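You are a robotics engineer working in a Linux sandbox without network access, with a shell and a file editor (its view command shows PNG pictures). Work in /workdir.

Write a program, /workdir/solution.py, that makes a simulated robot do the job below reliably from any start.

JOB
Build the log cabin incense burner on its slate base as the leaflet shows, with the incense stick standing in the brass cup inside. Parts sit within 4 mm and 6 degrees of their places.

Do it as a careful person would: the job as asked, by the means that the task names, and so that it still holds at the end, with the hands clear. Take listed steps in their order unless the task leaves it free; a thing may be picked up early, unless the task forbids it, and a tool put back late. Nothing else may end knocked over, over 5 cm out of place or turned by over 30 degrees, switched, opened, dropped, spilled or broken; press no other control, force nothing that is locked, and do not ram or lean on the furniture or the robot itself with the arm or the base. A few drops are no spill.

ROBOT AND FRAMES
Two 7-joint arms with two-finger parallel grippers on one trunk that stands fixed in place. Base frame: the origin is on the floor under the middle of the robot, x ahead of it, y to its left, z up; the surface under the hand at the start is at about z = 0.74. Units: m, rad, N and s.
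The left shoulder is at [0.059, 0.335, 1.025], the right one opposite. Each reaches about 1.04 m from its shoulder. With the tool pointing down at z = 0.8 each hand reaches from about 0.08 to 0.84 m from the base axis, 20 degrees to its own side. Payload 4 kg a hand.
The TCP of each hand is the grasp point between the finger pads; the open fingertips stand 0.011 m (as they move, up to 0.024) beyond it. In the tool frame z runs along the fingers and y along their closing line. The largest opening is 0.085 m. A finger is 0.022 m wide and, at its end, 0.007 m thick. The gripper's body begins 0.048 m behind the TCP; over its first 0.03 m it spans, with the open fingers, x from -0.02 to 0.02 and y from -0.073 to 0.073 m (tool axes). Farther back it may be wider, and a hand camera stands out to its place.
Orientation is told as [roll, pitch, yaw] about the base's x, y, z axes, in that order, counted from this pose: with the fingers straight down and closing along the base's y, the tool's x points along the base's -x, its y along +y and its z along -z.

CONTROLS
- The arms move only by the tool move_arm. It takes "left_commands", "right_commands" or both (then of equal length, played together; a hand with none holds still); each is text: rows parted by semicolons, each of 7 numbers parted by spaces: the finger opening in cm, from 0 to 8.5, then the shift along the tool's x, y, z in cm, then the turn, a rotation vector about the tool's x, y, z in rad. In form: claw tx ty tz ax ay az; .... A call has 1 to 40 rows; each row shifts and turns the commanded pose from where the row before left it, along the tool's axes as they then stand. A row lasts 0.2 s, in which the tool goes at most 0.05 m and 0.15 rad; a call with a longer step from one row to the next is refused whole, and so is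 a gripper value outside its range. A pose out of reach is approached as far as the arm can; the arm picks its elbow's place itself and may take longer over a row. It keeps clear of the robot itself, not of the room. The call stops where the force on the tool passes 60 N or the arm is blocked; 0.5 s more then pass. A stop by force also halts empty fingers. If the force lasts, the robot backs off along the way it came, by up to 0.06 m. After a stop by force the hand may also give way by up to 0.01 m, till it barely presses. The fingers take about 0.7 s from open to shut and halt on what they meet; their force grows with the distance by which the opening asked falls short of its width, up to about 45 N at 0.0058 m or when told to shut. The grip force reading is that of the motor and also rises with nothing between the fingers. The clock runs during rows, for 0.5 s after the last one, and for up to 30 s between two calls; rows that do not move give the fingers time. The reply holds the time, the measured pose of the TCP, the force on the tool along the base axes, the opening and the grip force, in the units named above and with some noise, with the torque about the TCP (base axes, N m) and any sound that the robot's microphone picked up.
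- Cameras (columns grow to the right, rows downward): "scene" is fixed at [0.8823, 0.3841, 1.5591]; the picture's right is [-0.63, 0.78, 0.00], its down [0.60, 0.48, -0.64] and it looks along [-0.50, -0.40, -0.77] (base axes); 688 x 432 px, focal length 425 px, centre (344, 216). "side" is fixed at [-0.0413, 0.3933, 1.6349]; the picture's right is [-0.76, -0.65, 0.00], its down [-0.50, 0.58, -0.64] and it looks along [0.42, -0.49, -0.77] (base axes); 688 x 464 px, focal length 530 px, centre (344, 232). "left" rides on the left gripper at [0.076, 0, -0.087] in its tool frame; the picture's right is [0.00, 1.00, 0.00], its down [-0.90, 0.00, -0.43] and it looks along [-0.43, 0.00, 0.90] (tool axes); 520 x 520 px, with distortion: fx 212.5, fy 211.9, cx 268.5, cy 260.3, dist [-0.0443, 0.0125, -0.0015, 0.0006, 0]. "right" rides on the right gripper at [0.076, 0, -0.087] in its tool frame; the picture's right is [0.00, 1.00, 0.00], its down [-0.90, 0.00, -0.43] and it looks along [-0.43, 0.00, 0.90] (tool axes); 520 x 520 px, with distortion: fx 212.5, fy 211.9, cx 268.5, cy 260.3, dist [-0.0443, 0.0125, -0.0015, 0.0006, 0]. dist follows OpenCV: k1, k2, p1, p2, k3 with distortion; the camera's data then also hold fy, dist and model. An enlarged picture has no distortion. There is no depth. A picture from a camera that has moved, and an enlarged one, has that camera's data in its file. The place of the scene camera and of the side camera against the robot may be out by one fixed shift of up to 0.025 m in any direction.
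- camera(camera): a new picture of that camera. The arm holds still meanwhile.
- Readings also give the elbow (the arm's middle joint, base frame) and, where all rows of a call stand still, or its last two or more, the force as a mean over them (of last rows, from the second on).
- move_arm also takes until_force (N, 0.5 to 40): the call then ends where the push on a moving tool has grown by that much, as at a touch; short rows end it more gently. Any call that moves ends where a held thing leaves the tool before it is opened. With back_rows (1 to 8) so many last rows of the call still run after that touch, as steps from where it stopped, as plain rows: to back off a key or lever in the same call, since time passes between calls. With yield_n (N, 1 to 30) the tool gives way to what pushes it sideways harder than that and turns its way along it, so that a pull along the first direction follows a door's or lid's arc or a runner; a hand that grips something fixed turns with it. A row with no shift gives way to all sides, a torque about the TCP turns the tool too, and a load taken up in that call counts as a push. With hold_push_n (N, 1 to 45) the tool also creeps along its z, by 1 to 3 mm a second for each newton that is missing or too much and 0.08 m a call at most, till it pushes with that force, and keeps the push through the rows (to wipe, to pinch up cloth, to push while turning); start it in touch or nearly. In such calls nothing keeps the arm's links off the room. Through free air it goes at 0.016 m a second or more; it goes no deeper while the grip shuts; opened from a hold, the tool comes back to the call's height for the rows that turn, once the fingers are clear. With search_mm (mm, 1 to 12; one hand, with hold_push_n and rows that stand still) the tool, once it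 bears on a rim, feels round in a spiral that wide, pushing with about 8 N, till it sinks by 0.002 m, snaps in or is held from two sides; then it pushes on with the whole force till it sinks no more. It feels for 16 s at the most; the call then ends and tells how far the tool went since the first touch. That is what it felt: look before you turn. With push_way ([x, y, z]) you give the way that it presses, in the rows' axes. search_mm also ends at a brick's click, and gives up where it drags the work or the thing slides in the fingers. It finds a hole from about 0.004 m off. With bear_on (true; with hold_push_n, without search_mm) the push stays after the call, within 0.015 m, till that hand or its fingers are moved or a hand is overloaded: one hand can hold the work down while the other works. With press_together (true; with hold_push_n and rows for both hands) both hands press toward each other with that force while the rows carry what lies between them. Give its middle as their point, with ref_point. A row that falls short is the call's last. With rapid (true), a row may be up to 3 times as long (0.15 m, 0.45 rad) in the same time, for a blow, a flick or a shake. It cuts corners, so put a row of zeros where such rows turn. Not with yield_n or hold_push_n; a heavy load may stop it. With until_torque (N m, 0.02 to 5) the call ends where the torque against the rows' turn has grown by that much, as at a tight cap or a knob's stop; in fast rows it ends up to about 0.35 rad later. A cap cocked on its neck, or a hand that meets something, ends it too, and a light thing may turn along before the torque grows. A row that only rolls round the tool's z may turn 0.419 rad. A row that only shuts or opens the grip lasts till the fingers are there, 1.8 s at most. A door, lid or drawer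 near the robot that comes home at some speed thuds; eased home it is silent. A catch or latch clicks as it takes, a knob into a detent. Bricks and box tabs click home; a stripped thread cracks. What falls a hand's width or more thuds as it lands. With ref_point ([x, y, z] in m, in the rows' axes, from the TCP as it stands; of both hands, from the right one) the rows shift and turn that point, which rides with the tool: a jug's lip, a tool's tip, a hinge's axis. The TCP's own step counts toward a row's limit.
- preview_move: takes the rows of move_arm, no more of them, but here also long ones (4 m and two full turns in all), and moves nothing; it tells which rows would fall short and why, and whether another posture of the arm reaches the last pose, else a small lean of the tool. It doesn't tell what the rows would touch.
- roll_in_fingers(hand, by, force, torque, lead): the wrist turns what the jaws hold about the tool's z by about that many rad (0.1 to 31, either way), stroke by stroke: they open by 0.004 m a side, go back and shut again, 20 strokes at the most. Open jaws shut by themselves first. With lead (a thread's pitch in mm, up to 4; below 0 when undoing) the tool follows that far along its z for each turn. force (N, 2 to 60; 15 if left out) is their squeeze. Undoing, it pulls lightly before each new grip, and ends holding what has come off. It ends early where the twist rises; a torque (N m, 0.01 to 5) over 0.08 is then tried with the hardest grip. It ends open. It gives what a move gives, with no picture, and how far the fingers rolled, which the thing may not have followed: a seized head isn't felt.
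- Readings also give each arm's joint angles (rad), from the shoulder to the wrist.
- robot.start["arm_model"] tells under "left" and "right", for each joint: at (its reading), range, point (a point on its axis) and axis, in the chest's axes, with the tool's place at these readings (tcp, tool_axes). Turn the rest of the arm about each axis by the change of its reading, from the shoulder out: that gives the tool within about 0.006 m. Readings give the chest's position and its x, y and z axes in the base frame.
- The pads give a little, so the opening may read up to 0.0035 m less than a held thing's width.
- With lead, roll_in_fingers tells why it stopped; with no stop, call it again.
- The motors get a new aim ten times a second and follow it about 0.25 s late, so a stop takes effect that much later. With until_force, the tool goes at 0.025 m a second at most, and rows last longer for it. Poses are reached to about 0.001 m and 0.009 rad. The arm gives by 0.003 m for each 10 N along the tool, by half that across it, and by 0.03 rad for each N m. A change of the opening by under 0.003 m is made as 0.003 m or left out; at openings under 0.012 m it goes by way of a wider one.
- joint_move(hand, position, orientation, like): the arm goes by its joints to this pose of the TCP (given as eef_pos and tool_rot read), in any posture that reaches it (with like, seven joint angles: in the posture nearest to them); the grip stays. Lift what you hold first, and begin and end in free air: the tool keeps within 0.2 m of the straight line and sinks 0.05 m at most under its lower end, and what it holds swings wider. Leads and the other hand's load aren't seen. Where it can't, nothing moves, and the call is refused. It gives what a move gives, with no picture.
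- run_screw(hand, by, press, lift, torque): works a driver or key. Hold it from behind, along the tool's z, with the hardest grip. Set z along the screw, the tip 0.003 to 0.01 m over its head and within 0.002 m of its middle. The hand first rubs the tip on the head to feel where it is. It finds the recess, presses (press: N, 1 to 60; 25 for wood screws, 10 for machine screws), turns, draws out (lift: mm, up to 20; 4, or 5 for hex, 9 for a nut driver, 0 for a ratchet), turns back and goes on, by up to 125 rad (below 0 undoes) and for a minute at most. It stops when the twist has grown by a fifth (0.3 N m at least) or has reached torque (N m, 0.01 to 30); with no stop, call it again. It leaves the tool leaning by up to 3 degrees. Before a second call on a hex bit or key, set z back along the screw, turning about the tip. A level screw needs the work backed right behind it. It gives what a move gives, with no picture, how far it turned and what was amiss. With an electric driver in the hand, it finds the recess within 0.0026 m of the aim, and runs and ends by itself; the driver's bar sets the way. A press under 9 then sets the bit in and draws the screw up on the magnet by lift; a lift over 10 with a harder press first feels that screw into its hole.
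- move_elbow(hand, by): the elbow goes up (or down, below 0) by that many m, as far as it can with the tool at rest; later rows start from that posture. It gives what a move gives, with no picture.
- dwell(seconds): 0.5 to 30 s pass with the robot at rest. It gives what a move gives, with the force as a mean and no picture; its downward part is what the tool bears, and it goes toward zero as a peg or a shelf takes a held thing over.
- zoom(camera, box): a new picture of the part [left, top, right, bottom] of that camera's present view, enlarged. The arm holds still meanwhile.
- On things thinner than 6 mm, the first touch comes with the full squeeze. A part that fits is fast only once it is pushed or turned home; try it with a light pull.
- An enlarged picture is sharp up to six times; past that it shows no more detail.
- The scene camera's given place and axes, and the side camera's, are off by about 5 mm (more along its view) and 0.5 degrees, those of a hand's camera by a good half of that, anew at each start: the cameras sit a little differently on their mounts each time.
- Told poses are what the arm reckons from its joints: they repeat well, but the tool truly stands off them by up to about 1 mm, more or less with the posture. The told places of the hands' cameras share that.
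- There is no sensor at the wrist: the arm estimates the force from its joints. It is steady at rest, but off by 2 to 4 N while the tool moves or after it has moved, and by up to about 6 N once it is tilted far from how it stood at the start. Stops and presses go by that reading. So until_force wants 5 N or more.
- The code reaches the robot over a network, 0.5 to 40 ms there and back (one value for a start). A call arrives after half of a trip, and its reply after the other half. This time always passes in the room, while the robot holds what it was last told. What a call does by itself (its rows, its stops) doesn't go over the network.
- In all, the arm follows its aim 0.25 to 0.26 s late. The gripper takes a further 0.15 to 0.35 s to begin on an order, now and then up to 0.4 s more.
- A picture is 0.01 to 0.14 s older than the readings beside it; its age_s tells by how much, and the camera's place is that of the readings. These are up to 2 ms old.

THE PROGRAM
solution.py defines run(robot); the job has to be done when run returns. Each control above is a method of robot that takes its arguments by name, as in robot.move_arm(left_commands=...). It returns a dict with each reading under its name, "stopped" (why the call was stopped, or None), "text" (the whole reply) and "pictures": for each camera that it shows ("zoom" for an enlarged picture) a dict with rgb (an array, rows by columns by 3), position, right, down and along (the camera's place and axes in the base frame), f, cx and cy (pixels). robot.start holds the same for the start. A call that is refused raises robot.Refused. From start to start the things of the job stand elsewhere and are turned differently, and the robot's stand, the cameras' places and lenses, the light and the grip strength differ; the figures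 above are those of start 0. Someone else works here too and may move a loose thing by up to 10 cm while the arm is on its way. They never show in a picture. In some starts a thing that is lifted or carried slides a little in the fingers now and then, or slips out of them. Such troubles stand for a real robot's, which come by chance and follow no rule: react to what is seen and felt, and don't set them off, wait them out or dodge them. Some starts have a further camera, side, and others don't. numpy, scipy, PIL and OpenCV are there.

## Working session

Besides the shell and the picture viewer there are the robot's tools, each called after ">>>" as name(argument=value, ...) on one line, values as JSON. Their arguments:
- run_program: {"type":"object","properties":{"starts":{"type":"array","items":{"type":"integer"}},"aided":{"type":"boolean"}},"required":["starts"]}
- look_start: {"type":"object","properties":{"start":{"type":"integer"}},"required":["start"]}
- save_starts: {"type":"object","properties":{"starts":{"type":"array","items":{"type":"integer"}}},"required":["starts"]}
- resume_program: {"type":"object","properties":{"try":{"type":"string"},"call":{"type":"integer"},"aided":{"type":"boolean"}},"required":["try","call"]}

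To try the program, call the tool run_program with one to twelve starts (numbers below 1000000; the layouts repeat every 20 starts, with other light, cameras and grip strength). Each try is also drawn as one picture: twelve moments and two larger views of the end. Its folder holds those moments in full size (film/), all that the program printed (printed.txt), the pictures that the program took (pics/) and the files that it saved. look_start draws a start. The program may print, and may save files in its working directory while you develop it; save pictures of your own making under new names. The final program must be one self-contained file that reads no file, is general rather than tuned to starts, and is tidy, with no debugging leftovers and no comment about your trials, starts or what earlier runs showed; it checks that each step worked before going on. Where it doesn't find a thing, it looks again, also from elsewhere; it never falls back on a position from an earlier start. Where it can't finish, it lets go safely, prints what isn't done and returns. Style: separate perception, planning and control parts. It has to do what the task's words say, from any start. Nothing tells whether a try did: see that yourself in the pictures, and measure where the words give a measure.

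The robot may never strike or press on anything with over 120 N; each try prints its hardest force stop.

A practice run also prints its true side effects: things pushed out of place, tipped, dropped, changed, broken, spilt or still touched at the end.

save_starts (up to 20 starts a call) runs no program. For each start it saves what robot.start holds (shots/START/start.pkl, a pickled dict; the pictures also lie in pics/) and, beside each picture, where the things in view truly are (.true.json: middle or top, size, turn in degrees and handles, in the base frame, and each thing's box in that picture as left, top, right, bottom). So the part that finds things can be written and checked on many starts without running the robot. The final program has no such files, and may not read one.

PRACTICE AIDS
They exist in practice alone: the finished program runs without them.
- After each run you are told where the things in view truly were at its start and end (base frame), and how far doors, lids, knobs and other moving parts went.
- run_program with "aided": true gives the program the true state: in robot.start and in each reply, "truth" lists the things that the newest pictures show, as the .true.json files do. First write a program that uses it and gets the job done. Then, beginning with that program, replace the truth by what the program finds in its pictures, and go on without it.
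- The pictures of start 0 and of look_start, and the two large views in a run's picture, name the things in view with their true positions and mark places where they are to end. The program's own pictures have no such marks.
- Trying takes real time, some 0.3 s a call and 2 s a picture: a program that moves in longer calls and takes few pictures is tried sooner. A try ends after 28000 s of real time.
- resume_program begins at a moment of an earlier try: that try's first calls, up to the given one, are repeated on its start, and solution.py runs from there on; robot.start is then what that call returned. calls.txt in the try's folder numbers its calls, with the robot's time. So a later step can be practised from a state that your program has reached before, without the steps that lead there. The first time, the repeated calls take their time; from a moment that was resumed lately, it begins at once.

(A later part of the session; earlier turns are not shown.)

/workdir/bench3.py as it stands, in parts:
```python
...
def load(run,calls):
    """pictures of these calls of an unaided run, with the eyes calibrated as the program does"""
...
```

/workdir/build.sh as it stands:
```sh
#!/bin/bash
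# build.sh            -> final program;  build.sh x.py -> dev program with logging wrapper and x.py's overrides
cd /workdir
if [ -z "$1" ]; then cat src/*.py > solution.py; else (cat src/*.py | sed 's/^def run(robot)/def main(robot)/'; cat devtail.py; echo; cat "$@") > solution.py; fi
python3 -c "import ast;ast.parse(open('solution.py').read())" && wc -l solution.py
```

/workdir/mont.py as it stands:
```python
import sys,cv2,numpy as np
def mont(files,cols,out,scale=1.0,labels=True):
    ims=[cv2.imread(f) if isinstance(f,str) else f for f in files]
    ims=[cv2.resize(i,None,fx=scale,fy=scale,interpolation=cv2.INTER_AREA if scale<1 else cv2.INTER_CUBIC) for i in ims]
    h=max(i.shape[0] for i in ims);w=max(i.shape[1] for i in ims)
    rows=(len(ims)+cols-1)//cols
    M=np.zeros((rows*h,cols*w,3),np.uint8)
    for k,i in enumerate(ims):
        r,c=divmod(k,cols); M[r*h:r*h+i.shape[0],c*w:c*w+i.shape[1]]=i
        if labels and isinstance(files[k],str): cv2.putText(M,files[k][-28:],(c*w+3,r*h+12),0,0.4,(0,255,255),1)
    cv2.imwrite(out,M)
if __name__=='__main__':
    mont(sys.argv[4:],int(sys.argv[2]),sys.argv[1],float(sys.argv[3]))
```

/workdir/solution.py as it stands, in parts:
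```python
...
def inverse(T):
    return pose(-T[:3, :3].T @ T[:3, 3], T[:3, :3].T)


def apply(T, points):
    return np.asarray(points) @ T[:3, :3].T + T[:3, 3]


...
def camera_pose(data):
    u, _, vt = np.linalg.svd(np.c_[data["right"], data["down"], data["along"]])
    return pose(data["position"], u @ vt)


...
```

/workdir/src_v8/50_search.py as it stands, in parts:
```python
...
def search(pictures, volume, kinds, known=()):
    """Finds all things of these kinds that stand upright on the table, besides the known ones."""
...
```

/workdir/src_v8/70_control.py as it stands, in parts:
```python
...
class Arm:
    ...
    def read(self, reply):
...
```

View /workdir/runs/033_start165/film.png

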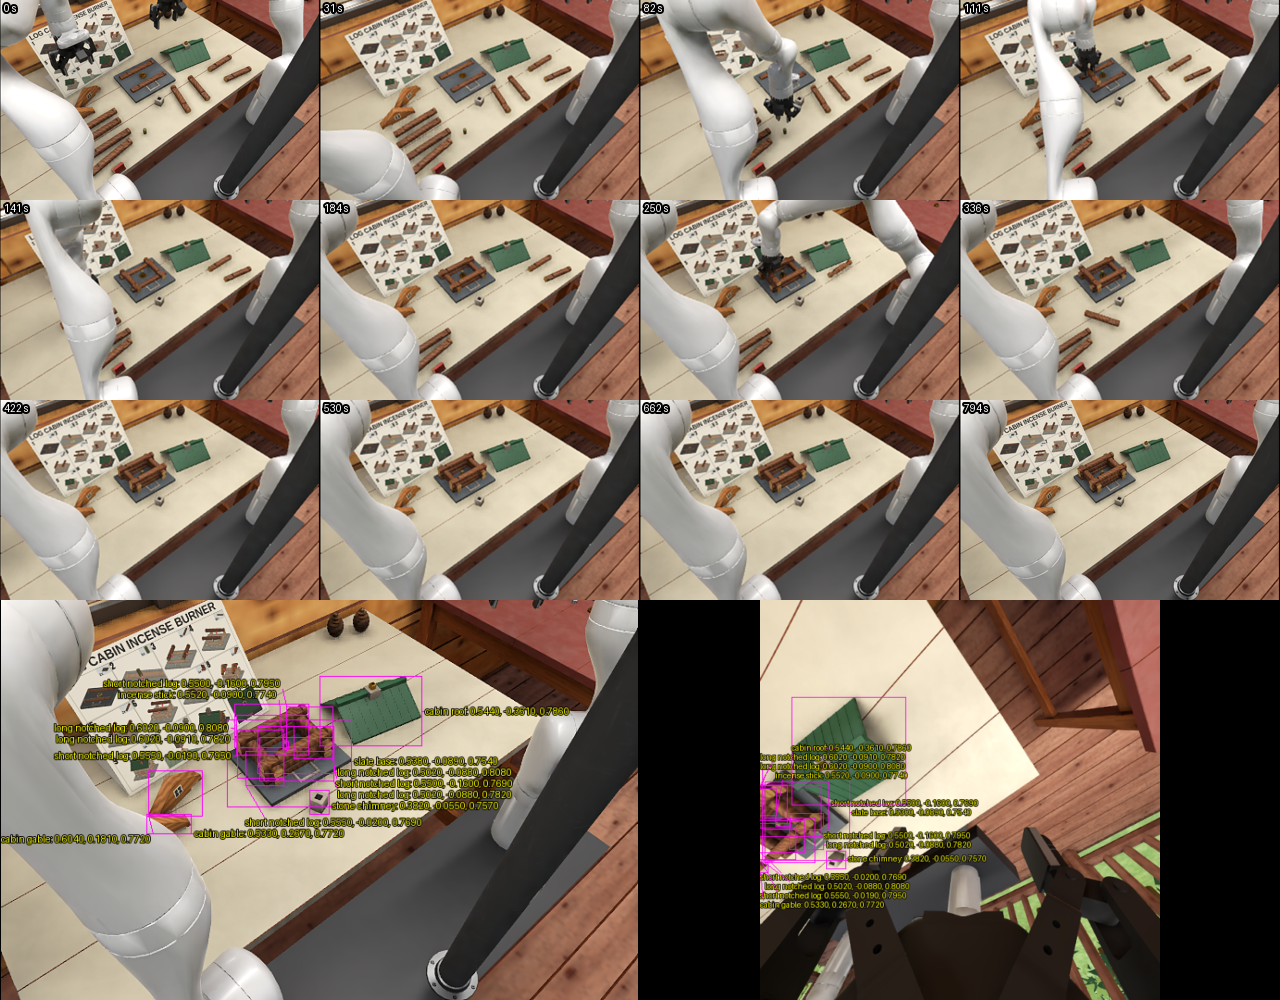

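View /workdir/runs/033_start166/film.png

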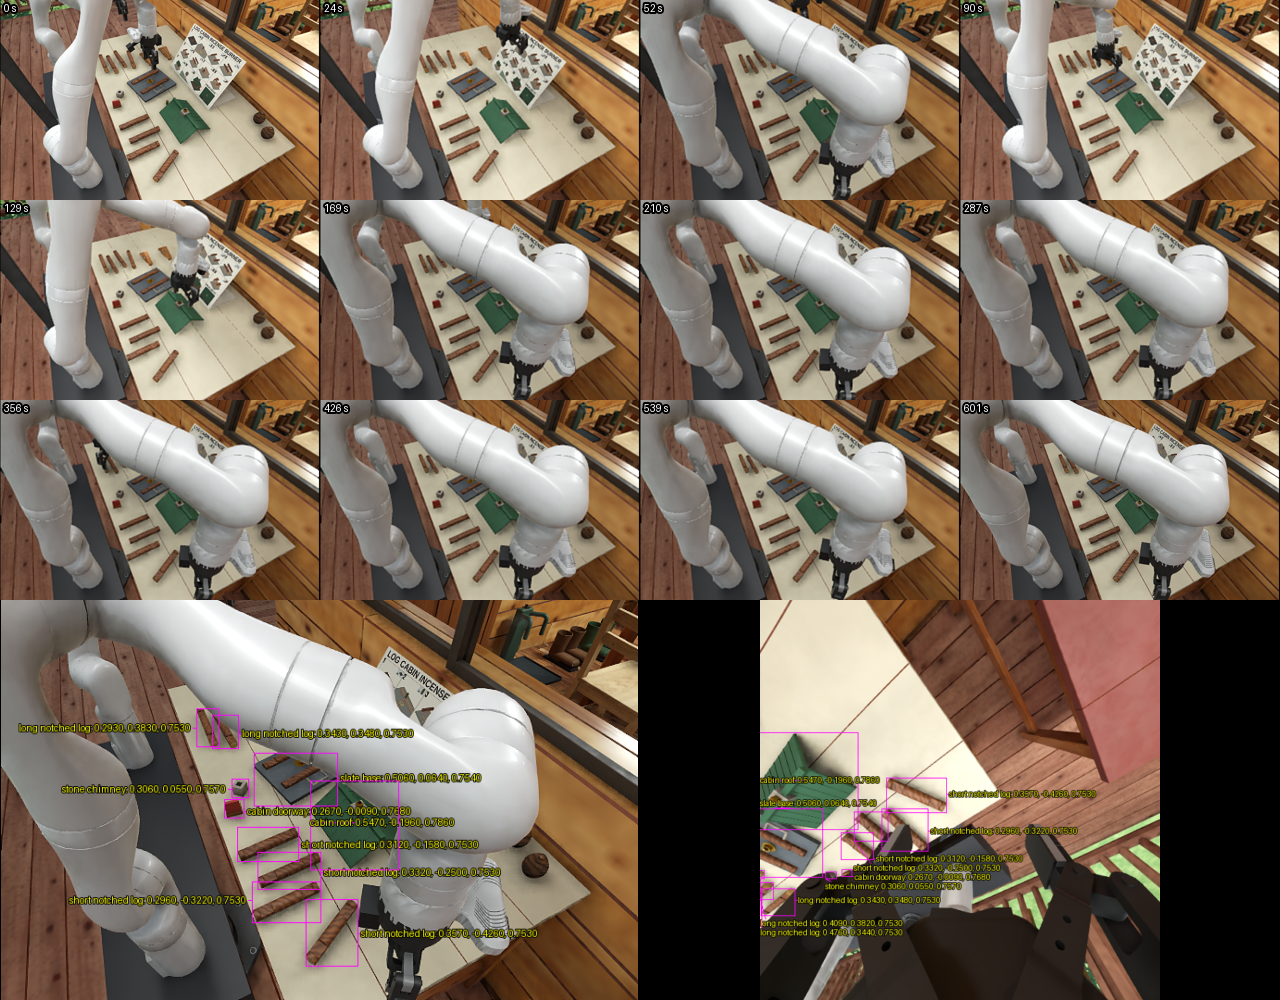

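```bash
cd /workdir; cat devtail.py x_trace.py; cat replay.py show.py; ls runs/033_start165 runs/033_start165/pics | head -20
```

```text
# ---- development wrapper ----
import pickle, time, json
class Logged:
    def __init__(self, robot):
        self._r = robot; self.Refused = robot.Refused; self.start = robot.start; self.log = []; self.truth = robot.start.get('truth')
        self.add('start', {}, robot.start); self.t0 = time.time(); self.now = 0
    def add(self, name, kw, r):
        c = dict(r); c['pictures'] = {k: {**p, 'rgb': cv2.imencode('.png', np.asarray(p['rgb']), [cv2.IMWRITE_PNG_COMPRESSION, 1])[1]} for k, p in r.get('pictures', {}).items()}
        self.log.append((name, kw, c))
        if r.get('truth') is not None: self.truth = r['truth']
        self.now = r.get('time_s', getattr(self, 'now', 0))
    def __getattr__(self, name):
        def call(**kw):
            r = getattr(self._r, name)(**kw); self.add(name, kw, r); return r
        return call
def run(robot):
    global LOG
    LOG = Logged(robot)
    try: main(LOG)
    finally:
        pickle.dump(LOG.log, open('log.pkl', 'wb')); print('END t=%.0f real=%.0f cpu=%.0f calls=%d' % (LOG.now, time.time() - LOG.t0, time.process_time(), len(LOG.log) - 1))
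import traceback
TRACE = open('trace.txt', 'w')
def say(*a): TRACE.write('%6.1f #%d ' % (LOG.now, len(LOG.log) - 1) + ' '.join(str(x) for x in a) + '\n'); TRACE.flush()
def v(a, k=1000, n=1): return '[' + ' '.join('%.*f' % (n, x * k) for x in np.ravel(a)) + ']'
KN = {id(k.solid): k.name for k in (BASE, LEAFLET, *PARTS)}
def fs(f): return 'none' if f is None else '%s %.2f %s r%s%s;' % (f.kind.name, f.score, v(apply(f.pose, f.kind.solid.middle), n=0), f.rest, '' if f.rest == 0 else ' up' + v(f.pose[2, :3], 1, 2))
QUIET = 0
def traced(owner, name, before=None, after=None, quiet=False):
    old = owner[name] if isinstance(owner, dict) else getattr(owner, name)
    def new(*a, **k):
        global QUIET
        if before: before(*a, **k)
        QUIET += quiet; t = time.process_time()
        try: r = old(*a, **k)
        finally: QUIET -= quiet
        if after: after(r, time.process_time() - t, *a, **k)
        return r
    if isinstance(owner, dict): owner[name] = new
    else: setattr(owner, name, new)
G = globals()
def _fit(f, dt, pictures, shape, guess, others=(), frame=None, doubt=None, reaches=None, eye=None):
    if QUIET or 'step' in sys._getframe(2).f_locals and f.score < 0.8 or reaches == (2,): return
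    F = (pose() if frame is None else frame)[:3, :3]; c = shape[0][0].middle
    say('   fit', sys._getframe(2).f_code.co_name[:12], KN.get(id(shape[0][0])), 's%.2f n%.0f' % (f.score, f.seen), 'd', v(F.T @ (apply(f.pose, c) - apply(guess, c))), v(F.T @ turn_vector(f.pose[:3, :3] @ guess[:3, :3].T), 57.3), *(['eye', v(eye.error)] if eye else []))
import sys
traced(G, 'fit_shape', after=_fit)
traced(G, 'search', quiet=True, after=lambda r, dt, *a, **k: say('search %.0fs' % dt, *map(fs, r)))
traced(G, 'search_stray', quiet=True, after=lambda r, dt, p, kind, *a: say('   stray %.0fs' % dt, kind.name, '->', fs(r[0] if r else None)))
def _unmoved(r, dt, p, find, others): r or say('   MOVED', fs(find))
traced(G, 'unmoved', quiet=True, after=_unmoved)
def nearest(kind, T):
    c = apply(T, kind.solid.middle); ts = [t for t in LOG.truth or [] if t['name'].split()[-1] == kind.name.split()[-1]]
    t = min(ts, key=lambda t: np.linalg.norm(np.array(t['centre']) - c), default=None)
    return t and '%s %s y%s t%s' % (t['name'].split()[0], v(t['centre'], n=0), t.get('yaw'), t.get('tilt'))
traced(Lookout, 'inspect', after=lambda r, dt, s, g, *a: say('INSPECT %.0fs' % dt, r, fs(LAST[0]), 'TRUE', nearest(g.kind, LAST[0].pose)))
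LAST = [None]
traced(Builder, 'hand_over', before=lambda s, g: say('HANDOVER from', g.side), after=lambda r, dt, s, g: say('handed to', r.side, v(r.tool[:3, 3], n=0), v(r.tool[:3, 2], 1, 2)))
traced(G, 'explain', quiet=True, after=lambda r, dt, *a: (LAST.__setitem__(0, r), QUIET or say('   explain', fs(r))))

traced(G, 'plan_pick', after=lambda p, dt, sc, arms, parts, grips, on, **k: say('PICK %.0fs' % dt, *((p.arm.side, fs(p.part), 'of %d' % len(grips), 'z', v((p.part.pose @ p.grip.take)[:3, 2], 1, 2), 'open %.0f cost %.1f' % (p.opening * 1000, p.cost)) if p else ['none', len(grips)])))
traced(G, 'plan_landing', after=lambda r, dt, *a: say('LANDING %.0fs' % dt, fs(r)))
def truths(spot): return ['%s %s y%s t%s' % (t['name'].split()[0] + t['name'].split()[-1], v(t['centre'], n=0), t.get('yaw'), t.get('tilt')) for t in LOG.truth or [] if np.hypot(*(np.array(t['centre'][:2]) - spot)) < 0.25 and (t.get('tilt') or t['name'] == WATCH)]
WATCH = None
traced(Lookout, 'review', before=lambda s, spot, least: say('REVIEW', v(spot, n=0), least), after=lambda r, dt, s, spot, least: say('reviewed %.0fs' % dt, 'built', len(s.scene.built), 'missing', [k.name for k in s.scene.missing()], *[fs(f) for f in s.scene.loose if f.rest != 0]))
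def _move(ok, dt, self, path, *a, **k):
    if not ok or 'until_force' in k or distance(self.tool, path[-1]) > 0.004:
        say('  move', self.side, ok, (self.stopped or '')[:90], 'left', v(path[-1][:3, 3] - self.tool[:3, 3]), '%.1fdeg' % np.degrees(angle(self.tool, path[-1])), 'F', v(self.force, 1), 'gap %.1f sq %.0f' % (self.gap * 1000, self.squeeze))
traced(Arm, 'move', after=_move)
GRASPED = [0, 0]
def _grasp(r, dt, self, load): GRASPED[:] = LOG.now, GRASPED[1] + 1; say('  grasp #%d gap %.1f sq %.0f' % (GRASPED[1], self.gap * 1000, self.squeeze))
traced(Arm, 'grasp', after=_grasp)
def _trouble(self, what, spot):
    last = LOG.log[-1][2]
    say('TROUBLE', what, v(spot, n=0), '%.1fs after grasp' % (LOG.now - GRASPED[0]), [l[:70] for l in last.get('text', '').split('\n') if 'stop' in l or 'sound' in l or 'hear' in l])
traced(Trouble, '__init__', before=_trouble)
_main = main
def main(robot):
    try: _main(robot)
    except Exception: say(traceback.format_exc()); print(traceback.format_exc()[-400:])
traced(G, 'plan_push', after=lambda p, dt, *a: say('PUSH', p and (p.arm.side, fs(p.part), v(p.shift, n=0))))

traced(Arm, 'read', after=lambda r, dt, s, reply: vars(s).update(squeeze=reply[s.side + '_grasp_force'], force=np.array(reply[s.side + '_ft_force'])))

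traced(Arm, 'unwind', before=lambda s: say('UNWIND', s.side, v(LOG.log[-1][2].get(s.side + '_joint angles', [0]), 1, 2)), after=lambda r, dt, s: say('unwound', LOG.log[-1][0], v(LOG.log[-1][2].get(s.side + '_joint angles', [0]), 1, 2), LOG.log[-1][2].get('stopped')))
"""replay(run): runs that try's own solution.py against its logged replies; gives (module namespace, robot)."""
import pickle,cv2,numpy as np,os
def replay(run,source=None):
    L=pickle.load(open(f'/workdir/runs/{run}/log.pkl','rb'))
    def unpack(r): return {**r,'pictures':{k:{**p,'rgb':cv2.imdecode(p['rgb'],1)} for k,p in r['pictures'].items()}}
    class R:
        Refused=type('Refused',(Exception,),{})
        start=unpack(L[0][2]); i=0
        def __getattr__(s,n):
            def call(**k):
                s.i+=1; assert L[s.i][0]==n,(s.i,n,L[s.i][0]); return unpack(L[s.i][2])
            return call
    src=open(source or f'/workdir/runs/{run}/solution.py').read().split('# ---- development wrapper')[0]
    G={'__name__':'sol'}; exec(compile(src,'sol','exec'),G); return G,R()
"""show.py RUN call call ... -> /tmp/m.png montage of zoom pictures, by index in log.pkl"""
import sys,cv2,numpy as np,pickle
L=pickle.load(open(f'/workdir/runs/{sys.argv[1]}/log.pkl','rb')); ims=[]
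for c in sys.argv[2:]:
    c=int(c)
    while 'zoom' not in L[c][2]['pictures']: c-=1
    im=cv2.imdecode(L[c][2]['pictures']['zoom']['rgb'],1)[...,::-1]
    im=cv2.resize(im,(400,400),interpolation=cv2.INTER_AREA); cv2.putText(im,str(c),(5,18),0,0.6,(0,0,255),2); ims.append(im)
while len(ims)%3 and len(ims)>3: ims.append(np.zeros_like(ims[0]))
cv2.imwrite('/tmp/m.png',np.vstack([np.hstack(ims[i:i+3]) for i in range(0,len(ims),3)]))
runs/033_start165:
calls.txt
film
film.png
pics
printed.txt
solution.py

runs/033_start165/pics:
000_left.json
000_left.png
000_right.json
000_right.png
000_scene.json
000_scene.png
000_side.json
000_side.png
004_zoom.json
004_zoom.png
006_zoom.json
```

```bash
cd /workdir && cut -c1-200 runs/033_start165/calls.txt | sed -n 1,5p; grep -n "" runs/033_start165/calls.txt | wc -l; awk 'NR>=300 && NR<=345' runs/033_start165/calls.txt | cut -c1-170; cat runs/033_start165/printed.txt; ls runs/033_start165/film
```

```text
1 4.7 s move_arm
2 7.0 s move_arm
3 7.0 s zoom
4 11.0 s move_arm
5 11.0 s zoom
484
300 493.5 s zoom
301 495.2 s move_arm
302 495.2 s zoom
303 499.2 s move_arm
304 499.2 s zoom
305 501.1 s move_arm
306 501.2 s zoom
307 502.9 s move_arm
308 502.9 s zoom
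309 504.6 s move_arm
310 504.6 s zoom
311 514.2 s move_arm
312 518.5 s move_arm
313 518.5 s zoom
314 520.5 s move_arm
315 520.5 s zoom
316 522.4 s move_arm
317 522.4 s zoom
318 529.5 s move_arm
319 532.6 s move_arm
320 532.6 s zoom
321 534.5 s move_arm
322 534.5 s zoom
323 536.5 s move_arm
324 536.5 s zoom
325 538.2 s move_arm
326 538.2 s zoom
327 543.1 s move_arm
328 545.9 s move_arm
329 545.9 s zoom
330 547.6 s move_arm
331 547.6 s zoom
332 549.5 s move_arm
333 549.5 s zoom
334 551.2 s move_arm
335 551.2 s zoom
336 556.1 s move_arm
337 556.1 s zoom
338 558.1 s move_arm
339 558.1 s zoom
340 559.8 s move_arm
341 559.8 s zoom
342 561.5 s move_arm
343 561.5 s zoom
344 569.6 s move_arm
345 569.6 s zoom
the short log slipped out of the fingers; looking again
the doorway slipped out of the fingers; looking again
stopped: the doorway was not found
not done: doorway, gable, gable, roof, chimney
00_0s.png
01_31s.png
02_82s.png
03_111s.png
04_141s.png
05_184s.png
06_250s.png
07_336s.png
08_422s.png
09_530s.png
10_662s.png
11_794s.png
```

```bash
cd /workdir && awk 'NR>=250 && NR<=292' runs/033_start165/calls.txt | tr '\n' ';'; echo; python3 - <<'E'
import json,glob,os
for f in sorted(glob.glob('/workdir/runs/033_start165/pics/*_zoom.json')):
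    n=int(os.path.basename(f)[:3])
    d=json.load(open(f))
    if 255<n<300: print(n,[round(x,3) for x in d['position']],[round(x,2) for x in d['along']])
E
ls runs/033_start165/pics | wc -l; ls runs/033_start165/pics | tail -3
```

```text
250 410.9 s move_arm;251 410.9 s zoom;252 414.5 s move_arm;253 415.6 s move_arm;254 422.0 s move_arm;255 426.9 s move_arm;256 426.9 s zoom;257 428.6 s move_arm;258 428.6 s zoom;259 430.3 s move_arm;260 430.3 s zoom;261 432.1 s move_arm;262 432.1 s zoom;263 436.4 s move_arm;264 436.4 s zoom;265 438.1 s move_arm;266 438.1 s zoom;267 439.8 s move_arm;268 439.8 s zoom;269 441.5 s move_arm;270 441.5 s zoom;271 445.4 s move_arm;272 445.4 s zoom;273 447.1 s move_arm;274 447.1 s zoom;275 448.9 s move_arm;276 448.9 s zoom;277 450.6 s move_arm;278 450.6 s zoom;279 460.8 s move_arm;280 466.9 s move_arm;281 466.9 s zoom;282 468.8 s move_arm;283 468.8 s zoom;284 470.7 s move_arm;285 470.7 s zoom;286 478.1 s move_arm;287 480.8 s move_arm;288 480.8 s zoom;289 482.5 s move_arm;290 482.5 s zoom;291 484.3 s move_arm;292 484.3 s zoom;
257 [0.506, -0.012, 0.981] [-0.02, -0.42, -0.91]
259 [0.343, 0.306, 0.962] [-0.01, -0.42, -0.91]
261 [0.343, 0.306, 0.884] [0.0, -0.43, -0.9]
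264 [0.342, 0.307, 0.856] [-0.0, -0.44, -0.9]
267 [0.605, -0.016, 0.965] [-0.01, -0.43, -0.9]
268 [0.605, -0.015, 0.965] [-0.01, -0.43, -0.9]
270 [0.606, -0.014, 0.93] [-0.02, -0.43, -0.9]
271 [0.606, -0.014, 0.93] [-0.02, -0.43, -0.9]
275 [0.606, -0.014, 0.98] [-0.02, -0.42, -0.91]
277 [0.154, 0.254, 0.957] [0.43, 0.01, -0.9]
279 [0.156, 0.253, 0.911] [0.43, 0.01, -0.9]
282 [0.156, 0.253, 0.883] [0.43, 0.01, -0.9]
288 [0.377, 0.129, 1.049] [-0.36, 0.24, -0.9]
290 [0.43, 0.257, 1.05] [-0.42, 0.09, -0.9]
292 [0.394, 0.118, 1.049] [-0.37, 0.23, -0.9]
294 [0.279, 0.027, 1.05] [-0.25, 0.35, -0.9]
296 [0.428, 0.249, 1.05] [-0.42, 0.1, -0.9]
298 [0.457, 0.365, 1.05] [-0.43, -0.03, -0.9]
448
524_zoom.png
526_zoom.json
526_zoom.png
```

```bash
cd /workdir && cp solution.py clean_v8.py && ./build.sh x_trace.py && cat lay.py | head -40; cat mock.py | head -120; cat mock_events.py | head -60
```

```text
2274 solution.py
import json,glob,numpy as np,cv2,pickle
from mont import mont
ims=[]
for i in range(20):
    seen={}
    for f in sorted(glob.glob(f'shots/{i}/pics/*.true.json')):
        for t in json.load(open(f))['things']: seen[(t['name'],tuple(t['centre']))]=t
    im=np.full((360,520,3),255,np.uint8)
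    px=lambda x,y:(int(260-y*360),int(380-x*360+20))
    for s in (0.335,-0.335): cv2.circle(im,px(0.059,s),int(0.725*360),(200,200,200),1)
    for t in seen.values():
        a=np.radians(t['yaw']);c,s=np.cos(a),np.sin(a);l,w=t['size'][0]/2,t['size'][1]/2
        pts=[px(t['centre'][0]+c*u-s*v,t['centre'][1]+s*u+c*v) for u,v in((l,w),(l,-w),(-l,-w),(-l,w))]
        col={'slate base':(120,80,50),'cabin roof':(0,140,0),'cabin gable':(0,140,255),'cabin doorway':(0,0,220),'incense stick':(0,160,160),'stone chimney':(100,100,100),'log cabin leaflet':(200,0,200)}.get(t['name'],(20,50,110))
        cv2.polylines(im,[np.array(pts)],True,col,1,cv2.LINE_AA)
    st=pickle.load(open(f'shots/{i}/start.pkl','rb'))
    cv2.putText(im,f"{i} n={len(seen)} z={min(t['foot_top_z'][0] for t in seen.values())} L{st['left_eef_pos']} R{st['right_eef_pos']}",(3,354),0,0.33,(0,0,0),1)
    cv2.rectangle(im,(0,0),(519,359),(0,0,0),1); ims.append(im)
mont(ims,4,'m1.png')
"""python3 mock.py LAYOUT [events]  - runs solution.py against a kinematic stand-in (dev only)."""
import sys,os,pickle,glob,json,time
os.makedirs('/workdir/mockrun',exist_ok=True); os.chdir('/workdir/mockrun')
exec(open('/workdir/solution.py').read())
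TN={'slate base':BASE,'incense stick':STICK,'short notched log':SHORT_LOG,'long notched log':LONG_LOG,'cabin gable':GABLE,'cabin doorway':DOORWAY,'cabin roof':ROOF,'stone chimney':CHIMNEY,'log cabin leaflet':LEAFLET}
PAINT=np.array([[0,0,0],[-.75,.35,-.2],[-.5,-.085,.155],[-.8,-.46,-.14],[-.8,.77,0],[-.8,.03,-.42],[-.1,.01,.06],[-.4,.2,-.95],[-2.1,.02,0]])
class Mock:
    class Refused(Exception): pass
    def __init__(s,i,hook=None):
        s.start=pickle.load(open(f'/workdir/shots/{i}/start.pkl','rb')); seen={}
        for f in sorted(glob.glob(f'/workdir/shots/{i}/pics/*.true.json')):
            for t in json.load(open(f))['things']: seen[(t['name'],tuple(t['centre']))]=t
        s.things=[[TN[t['name']],pose(t['centre'])@about('z',t['yaw'])@pose(-TN[t['name']].solid.middle)] for t in seen.values() if t['name'] in TN]
        for t in s.things: t[1][2,3]=0.74-t[0].solid.low[2]
        s.base=[t for t in s.things if t[0] is BASE][0]
        if not any(t[0] is LEAFLET for t in s.things): s.things.append([LEAFLET,pose((s.base[1][0,3]+.29,0,.74))@about('z',-90)])
        s.x0=min(apply(t[1],t[0].hull.points)[:,0].min() for t in s.things)-0.01
        s.a={k:Arm(s,k) for k in('left','right')}; s.held={k:None for k in s.a}; s.t=0; s.rng=np.random.default_rng(i); s.hook=hook; s.grasps=0; s.since=0
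        s.err={k:nudged(np.eye(4),s.rng.normal(0,1,6)*[.002,.002,.003,.003,.003,.003]) for k in s.a}
    def reply(s,stopped=None):
        r=dict(stopped=stopped,text='',time_s=s.t,pictures={})
        for k,a in s.a.items():
            r.update({k+'_eef_pos':a.tool[:3,3].tolist(),k+'_tool_rot':Rotation.from_matrix(a.tool[:3,:3]@FINGERS_DOWN).as_euler('xyz').tolist(),k+'_finger_gap':a.gap,k+'_grasp_force':40. if s.held[k] else 0.,k+'_ft_force':[0,0,0],k+'_wrist_torque':[0,0,0],k+'_joint angles':[0]*6+[a.twist*a.reach.twist_sign]})
        return r
    def settle(s,th):
        k,T=th
        for step in STEPS:
            for g in step:
                for S in k.symmetries:
                    Q=s.base[1]@g.place@S
                    if g.kind is k and distance(Q@pose(k.solid.middle),T@pose(k.solid.middle))<0.004 and (angle(Q,T)<0.06 or (k is STICK and abs(T[2,2])>.99)):
                        print('placed %s err %.1f %.1f'%(k.name,distance(Q@pose(k.solid.middle),T@pose(k.solid.middle))*1000,np.degrees(angle(Q,T)))); th[1]=Q; return
        faces=k.hull.pieces[0].planes[:,:3] if k not in(SHORT_LOG,LONG_LOG) else np.array([[0,1,0],[0,-1,0],[0,0,1],[0,0,-1.]])
        n=T[:3,:3]@faces[np.argmin(faces@T[2,:3])]; ax=np.cross(n,-UP); c=apply(T,k.solid.middle)
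        R=turn(unit(ax)*np.arctan2(np.linalg.norm(ax),-n[2]))@T[:3,:3]; T=pose(c-R@k.solid.middle,R); q=apply(inverse(s.base[1]),c); th[1]=shifted(T,(0.016*(abs(q[0])<.115 and -.112<q[1]<.085)-lowest(k.solid,T))*UP); print('let go of',k.name,np.round(c,3),'up',np.round(R[2],2))
    def move_arm(s,left_commands=None,right_commands=None,until_force=None,**kw):
        side='left' if left_commands else 'right'; a=s.a[side]; rows=np.array([r.split() for r in (left_commands or right_commands).split(';')],float); assert len(rows)<=40
        for r in rows:
            assert np.linalg.norm(r[1:4])<=5.0 and np.linalg.norm(r[4:])<=0.15 and 0<=r[0]<=8.5,r
            T=a.tool@pose(r[1:4]/100,turn(r[4:])); span,bend,tw=a.reach.posture(T); tw=a.twist+wrap(tw-a.twist); s.t+=0.2
            if span>0.733 or span<0.25 or abs(tw)>3.4: print('OUT OF REACH',side,span,tw); break
            a.tool,a.twist=T,tw; h=s.held[side]
            if h: h[0][1]=T@h[1]
            if h and r[0]/100>a.gap+0.001: s.held[side]=None; s.settle(h[0])
            if not s.held[side]:
                old,a.gap=a.gap,r[0]/100
                for th in s.things if a.gap<old else []:
                    p=apply(inverse(T)@th[1],th[0].skin); p=p[(np.abs(p[:,0])<.011)&(np.abs(p[:,1])<old/2+.002)&(p[:,2]<.022)&(p[:,2]>-.012)]
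                    if len(p) and np.ptp(p[:,1])>a.gap:
                        a.gap=np.ptp(p[:,1]); H=shifted(inverse(T)@th[1],[0,-(p[:,1].max()+p[:,1].min())/2,0]); k=np.abs(H[1,:3]).argmax(); n=H[:3,k]*np.sign(H[1,k])
                        if th[0] is not STICK: H=pose((0,0,.015))@pose(rotation=turn(np.cross(n,[0,1,0])))@pose((0,0,-.015))@H
                        s.held[side]=[th,H]; s.grasps+=1; s.since=0; break
            s.since+=1; hand=hand_solid(round(a.gap*1000))
            for th in s.things:
                if not(s.held[side] and th is s.held[side][0]) and distance(th[1],T)<.4:
                    cloud=apply(th[1],th[0].skin)
                    if room(hand,T,cloud)<-.0015: print('HAND HITS',th[0].name,'t',round(s.t,1))
                    if s.held[side] and room(s.held[side][0][0].solid,s.held[side][0][1],cloud)<-.003 and not until_force and np.any(r[1:]): print('LOAD HITS',th[0].name,'t',round(s.t,1))
            if s.hook and s.hook(s,side): s.t+=.5; return s.reply('the held thing left the tool')
        s.t+=0.5; return s.reply()
    def dwell(s,seconds): s.t+=seconds; return s.reply()
    def zoom(s,camera,box):
        a=s.a[camera]; told=a.tool@a.eye.mount; C=told@s.err[camera]; z=520/(box[2]-box[0]); f=212.5*z; c=(np.array([268.5,260.3])-box[:2])*z; assert min(box)>=0 and max(box)<=520,box
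        N=260; u,v=np.meshgrid((np.arange(N)+.5)*520/N,(np.arange(N)+.5)*520/N); rays=unit(np.c_[(u.ravel()-c[0])/f,(v.ravel()-c[1])/f,np.ones(N*N)])@C[:3,:3].T
        d,n,m,w=cast_all([(t[0].solid,t[1]) for t in s.things]+[(hand_solid(round(a.gap*1000),False),a.tool)],C[:3,3],rays)
        X=C[:3,3]+rays*((0.74-C[2,3])/np.minimum(rays[:,2],-1e-3))[:,None]; m[(w<0)&((X[:,0]<s.x0)|(X[:,0]>s.x0+.72)|(np.abs(X[:,1])>.66))]=WOOD
        l,r,b=PAINT[m].T; l=l+np.where(w<0,0,0.3*(n@[.3,.4,.86]-.86))
        rgb=(np.exp(np.c_[r,0*r,b]+(l-(r+b)/3)[:,None])*np.array([206,192,166])-6).reshape(N,N,3).astype(np.float32)
        rgb=cv2.GaussianBlur(cv2.resize(rgb,(520,520)),(0,0),.8)+s.rng.normal(0,1.2,(520,520,3))
        return dict(stopped=None,text='',pictures={'zoom':dict(rgb=rgb.clip(0,255).astype(np.uint8),position=told[:3,3],right=told[:3,0],down=told[:3,1],along=told[:3,2],f=f,cx=c[0],cy=c[1])})
if __name__=='__main__':
    hook=None
    if len(sys.argv)>2: exec(open('/workdir/mock_events.py').read()); hook=eval(sys.argv[2])
    run(Mock(int(sys.argv[1]),hook))
def drop(n, rows, spin=(0,0,0), shift=(0,0,0), stay=False):
    """At grasp n, after so many rows, the part falls, turned by spin (in its own frame) and moved by shift."""
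    def hook(s, side):
        h=s.held[side]
        if h and s.grasps==n and s.since==rows:
            th=h[0]; s.held[side]=None; s.a[side].gap-=0.006; c=th[0].solid.middle
            th[1]=shifted(th[1]@pose(c)@pose(rotation=turn(np.radians(spin)))@pose(-c),np.array(shift)*MM)
            if not stay: s.settle(th)
            return True
    return hook
def slide(n, rows, step):
    def hook(s, side):
        h=s.held[side]
        if h and s.grasps==n and s.since==rows: h[1]=pose((0,0,.012))@nudged(np.eye(4),np.array(step,float))@pose((0,0,-.012))@h[1]
    return hook
def many(*hooks): return lambda s,side: any([h(s,side) for h in hooks])
```

>>> run_program(starts=[165], aided=true)

```text
start 165: the program ran to its end; ended at 825 s after 470 calls; force stops 0; side effects: none; picture: runs/034_start165/film.png
truly, at the start (base frame, m): slate base middle [0.538, -0.089, 0.754], turned -92.0 degrees; incense stick middle [0.299, 0.088, 0.755], turned 25.0 degrees; short notched log middle [0.334, -0.138, 0.753], turned 165.0 degrees; long notched log middle [0.291, 0.252, 0.753], turned -84.0 degrees; short notched log middle [0.329, -0.248, 0.753], turned -11.0 degrees; long notched log middle [0.342, 0.23, 0.753], turned -90.0 degrees; short notched log middle [0.272, -0.461, 0.753], turned -100.0 degrees; long notched log middle [0.41, 0.232, 0.753], turned -89.0 degrees; short notched log middle [0.38, -0.452, 0.753], turned 89.0 degrees; long notched log middle [0.462, 0.219, 0.753], turned -90.0 degrees; cabin gable middle [0.533, 0.267, 0.772], turned -93.0 degrees; cabin gable middle [0.604, 0.181, 0.772], turned 111.0 degrees; cabin doorway middle [0.235, 0.255, 0.768], turned 92.0 degrees; cabin roof middle [0.544, -0.361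, 0.786], turned -100.0 degrees; stone chimney middle [0.382, -0.055, 0.757], turned -67.0 degrees; log cabin leaflet middle [0.787, 0.063, 0.873], turned -84.0 degrees
truly, at the end (base frame, m): slate base middle [0.538, -0.089, 0.754], turned -92.0 degrees; incense stick middle [0.553, -0.089, 0.774], turned 60.0 degrees; short notched log middle [0.55, -0.16, 0.795], turned -2.0 degrees; long notched log middle [0.502, -0.088, 0.808], turned -92.0 degrees; short notched log middle [0.555, -0.019, 0.795], turned 178.0 degrees; long notched log middle [0.603, -0.09, 0.808], turned -92.0 degrees; short notched log middle [0.55, -0.159, 0.769], turned 178.0 degrees; long notched log middle [0.603, -0.091, 0.782], turned -92.0 degrees; short notched log middle [0.554, -0.019, 0.769], turned 178.0 degrees; long notched log middle [0.503, -0.088, 0.782], turned -92.0 degrees; cabin gable middle [0.555, -0.018, 0.84], turned -1.0 degrees; cabin gable middle [0.551, -0.159, 0.84], turned 179.0 degrees; cabin doorway middle [0.472, -0.087, 0.784], turned -92.0 degrees; cabin roof middle [0.553, -0.088, 0.861], turned -92.0 degrees; stone chimney middle [0.553, -0.088, 0.91], turned -91.0 degrees
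the short log is not where it was; looking again
the short log slipped out of the fingers; looking again
the short log slipped out of the fingers; looking again
the long log slipped out of the fingers; looking again
the cabin is built
END t=825 real=1511 cpu=203 calls=470
```

```bash
cd /workdir && export OMP_NUM_THREADS=1 && cat > t70.py <<'E'
import glob,re,pickle,numpy as np,os
rows=[]
for f in sorted(glob.glob('runs/*/trace.txt')):
    L=open(f).read().split('\n'); log=None
    for i,l in enumerate(L):
        m=re.match(r'\s*([\d.]+) #(\d+) TROUBLE the (.*) slipped out of the fingers \[(-?\d+) (-?\d+)(?: (-?\d+))?\] ([\d.]+)s',l)
        if not m: continue
        kind=m[3]; spot=np.array([int(m[4]),int(m[5])]); z=m[6]
        nxt=None
        for l2 in L[i+1:]:
            if 'grasp #' in l2: break
            m2=re.search(r'INSPECT \S+ True '+kind+r' [\d.]+ \[(-?\d+) (-?\d+) (-?\d+)\] r(\w+)',l2)
            if m2: nxt=np.array([int(m2[1]),int(m2[2])]),m2[3],m2[4]; break
        print(f.split('/')[1],kind.ljust(13),'t',m[7],'at',spot,z,'->',nxt and (round(np.linalg.norm(nxt[0]-spot)),nxt[1],nxt[2]))
E
python3 t70.py
```

```text
022_start43 long log      t 2.0 at [436 160] 859 -> (19, '754', '1')
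022_start43 long log      t 3.1 at [583 117] 839 -> (41, '754', '0')
022_start47 gable         t 2.2 at [616 191] 906 -> (28, '771', '0')
022_start47 gable         t 5.3 at [617  90] 903 -> (30, '761', 'None')
022_start57 long log      t 2.0 at [460 382] 857 -> (47, '754', '0')
022_start59 short log     t 2.1 at [ 457 -225] 857 -> (19, '753', '0')
022_start59 gable         t 1.8 at [736 184] 895 -> (4, '771', '0')
022_start59 gable         t 1.6 at [737 184] 892 -> (7, '772', '0')
024_start42 short log     t 5.9 at [518  -2] 823 -> (1, '769', 'None')
024_start42 short log     t 6.5 at [404 -72] 841 -> (44, '754', '0')
024_start42 long log      t 5.2 at [505 144] 840 -> (61, '769', 'None')
024_start42 short log     t 4.9 at [446 -82] 859 -> (30, '755', '0')
024_start42 doorway       t 8.3 at [474 101] 907 -> (31, '784', 'None')
024_start59 short log     t 4.7 at [549 -47] 837 -> (51, '769', 'None')
024_start59 long log      t 6.9 at [494 157] 859 -> (127, '753', '0')
024_start59 gable         t 6.6 at [641 -41] 956 -> (29, '852', 'None')
024_start59 roof          t 5.9 at [ 640 -107] 983 -> (52, '843', 'None')
024_start59 chimney       t 6.9 at [606 -27] 963 -> (180, '757', '0')
024_start61 short log     t 6.1 at [664   4] 823 -> (48, '782', 'None')
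024_start61 short log     t 5.8 at [588 -61] 857 -> (49, '783', 'None')
024_start61 doorway       t 11.2 at [582  71] 834 -> (1, '784', 'None')
024_start61 chimney       t 5.9 at [517 -10] 964 -> None
024_start64 long log      t 2.1 at [711 198] 839 -> (26, '753', '1')
024_start64 long log      t 8.6 at [501  36] 819 -> (2, '781', 'None')
024_start64 gable         t 6.5 at [571   9] 904 -> (23, '832', 'None')
024_start64 gable         t 5.4 at [524 122] 903 -> (58, '770', '0')
024_start64 roof          t 6.0 at [562 -14] 934 -> (58, '845', 'None')
024_start66 short log     t 6.7 at [430  47] 822 -> (33, '784', 'None')
024_start66 long log      t 6.5 at [513  46] 856 -> (11, '796', 'None')
024_start66 long log      t 9.7 at [512  26] 845 -> (3, '807', 'None')
024_start66 long log      t 7.5 at [489 124] 865 -> (10, '813', 'None')
024_start66 gable         t 1.7 at [573 309] 884 -> (43, '754', '1')
024_start66 gable         t 1.5 at [718 307] 875 -> (1, '773', '0')
024_start73 incense stick t 6.6 at [484  50] 832 -> (19, '771', 'None')
024_start73 short log     t 8.2 at [485 121] 825 -> (1, '770', 'None')
024_start73 long log      t 6.0 at [550  89] 859 -> (27, '796', 'None')
024_start73 long log      t 1.7 at [408 328] 859 -> (49, '754', '0')
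024_start73 long log      t 8.0 at [534  46] 882 -> (3, '809', 'None')
024_start73 gable         t 7.0 at [486   1] 902 -> (30, '846', 'None')
027_start89 long log      t 1.5 at [389 261] 847 -> (71, '753', '1')
027_start89 long log      t 2.9 at [466 115] 880 -> (34, '762', 'None')
027_start91 short log     t 2.0 at [ 504 -341] 820 -> (39, '753', '0')
027_start91 short log     t 1.5 at [ 418 -294] 838 -> (18, '754', '2')
027_start93 roof          t 1.6 at [ 623 -336] 890 -> (4, '786', '0')
027_start93 roof          t 2.2 at [ 625 -335] 957 -> (1, '786', '0')
027_start94 roof          t 2.1 at [ 725 -284] 944 -> (6, '786', '0')
028_start100 gable         t 1.6 at [536 234] 884 -> (7, '771', '0')
028_start105 long log      t 3.0 at [435 191] 857 -> (15, '754', '0')
028_start109 incense stick t 1.9 at [ 420 -181] 830 -> (81, '748', '1')
028_start109 short log     t 4.1 at [512  12] 836 -> (12, '775', 'None')
028_start109 long log      t 1.7 at [341 214] 839 -> (18, '754', '2')
029_start115 gable         t 2.0 at [610 247] 903 -> (42, '754', '1')
029_start115 roof          t 1.6 at [ 647 -382] 895 -> (1, '786', '0')
029_start116 long log      t 1.7 at [561 301] 840 -> (28, '754', '2')
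029_start116 long log      t 3.4 at [435 178] 835 -> (25, '752', '1')
029_start119 short log     t 2.7 at [ 554 -448] 881 -> (105, '754', '2')
029_start121 short log     t 4.9 at [524 -54] 857 -> (20, '802', 'None')
029_start121 long log      t 2.4 at [462 256] 857 -> (34, '754', '0')
029_start122 long log      t 1.7 at [279 291] 838 -> (8, '753', '0')
029_start122 long log      t 1.9 at [462 349] 861 -> (9, '753', '0')
029_start123 long log      t 1.8 at [521 229] 856 -> (70, '754', '1')
029_start123 gable         t 2.5 at [651 167] 904 -> (34, '772', '0')
030_start125 short log     t 1.8 at [ 278 -457] 860 -> (16, '753', '0')
030_start127 short log     t 1.7 at [ 440 -397] 837 -> (23, '754', '1')
030_start127 short log     t 9.5 at [ 441 -399] 821 -> (22, '753', '1')
030_start127 short log     t 11.4 at [ 443 -391] 820 -> (4, '753', '0')
030_start128 short log     t 2.3 at [ 414 -424] 862 -> (162, '754', '1')
030_start128 roof          t 1.6 at [ 674 -361] 893 -> (2, '786', '0')
030_start130 short log     t 3.3 at [ 585 -120] 825 -> (1, '769', 'None')
030_start130 short log     t 1.9 at [ 440 -291] 850 -> (4, '754', '0')
030_start130 gable         t 2.3 at [798 316] 933 -> (19, '772', '0')
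030_start130 gable         t 2.1 at [796 297] 896 -> (17, '772', '0')
030_start131 gable         t 1.6 at [730 -18] 882 -> (4, '772', '0')
030_start132 short log     t 1.9 at [ 306 -527] 844 -> (3, '752', '0')
030_start132 doorway       t 1.8 at [316  68] 888 -> (55, '754', '1')
030_start134 short log     t 5.4 at [538 109] 838 -> (1, '769', 'None')
031_start136 gable         t 1.6 at [711 312] 866 -> (2, '771', '0')
031_start138 long log      t 3.1 at [389 225] 880 -> (36, '753', '0')
031_start143 long log      t 2.4 at [560 184] 857 -> (46, '753', '1')
031_start144 short log     t 1.7 at [ 417 -155] 833 -> (23, '754', '1')
031_start144 long log      t 2.0 at [292 347] 859 -> (8, '754', '0')
032_start155 doorway       t 1.8 at [569 118] 878 -> (37, '763', 'None')
032_start157 long log      t 1.6 at [308 215] 837 -> (2, '753', '0')
034_start165 short log     t 1.9 at [ 299 -187] 859 -> (71, '754', '0')
034_start165 short log     t 3.7 at [410 -99] 839 -> (68, '754', '2')
034_start165 long log      t 1.8 at [342 231] 849 -> (4, '753', '0')
```

```bash
cd /workdir && export OMP_NUM_THREADS=1 && cat > t71.py <<'E'
import pickle,sys,glob
exec(open('solution.py').read().split('# ---- development wrapper')[0])
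from mont import mont
ims=[]
runs=sorted(glob.glob('runs/032_*'))+sorted(glob.glob('runs/031_start13[89]'))+sorted(glob.glob('runs/031_start14*'))
for r in runs[:20]:
    L=pickle.load(open(r+'/log.pkl','rb'))
    ys,xs=np.meshgrid(np.linspace(.8,-.8,400),np.linspace(1.1,.1,250)); P=np.dstack([xs,ys,np.full(xs.shape,.75)])
    out=np.zeros((250,400,3),np.uint8); best=np.full((250,400),9.)
    for n,k,rep in L[1:45]:
        d=rep['pictures'].get('zoom')
        if d is None or d['position'][2]<1.1: continue
        C=camera_pose(d); l=apply(inverse(C),P); px=(l[...,:2]/np.maximum(l[...,2:],1e-3)*d['f']+[d['cx'],d['cy']]).astype(np.float32)
        im=cv2.imdecode(d['rgb'],1)[...,::-1]; ok=(px>3).all(-1)&(px[...,0]<im.shape[1]-3)&(px[...,1]<0.58*im.shape[0])
        dist=np.where(ok,np.hypot(xs-C[0,3],ys-C[1,3]),9); m=dist<best; best[m]=dist[m]; out[m]=cv2.remap(im,px,None,cv2.INTER_LINEAR)[m]
    for x in(.24,.72): cv2.line(out,(int((.8-.45)*250),int((1.1-x)*250)),(int((.8+.45)*250),int((1.1-x)*250)),(255,0,0),1)
    cv2.putText(out,r[-3:],(3,14),0,.5,(0,0,255),1); ims.append(out)
mont(ims,4,'/tmp/m.png')
E
python3 t71.py
```

```text
(no output)
```

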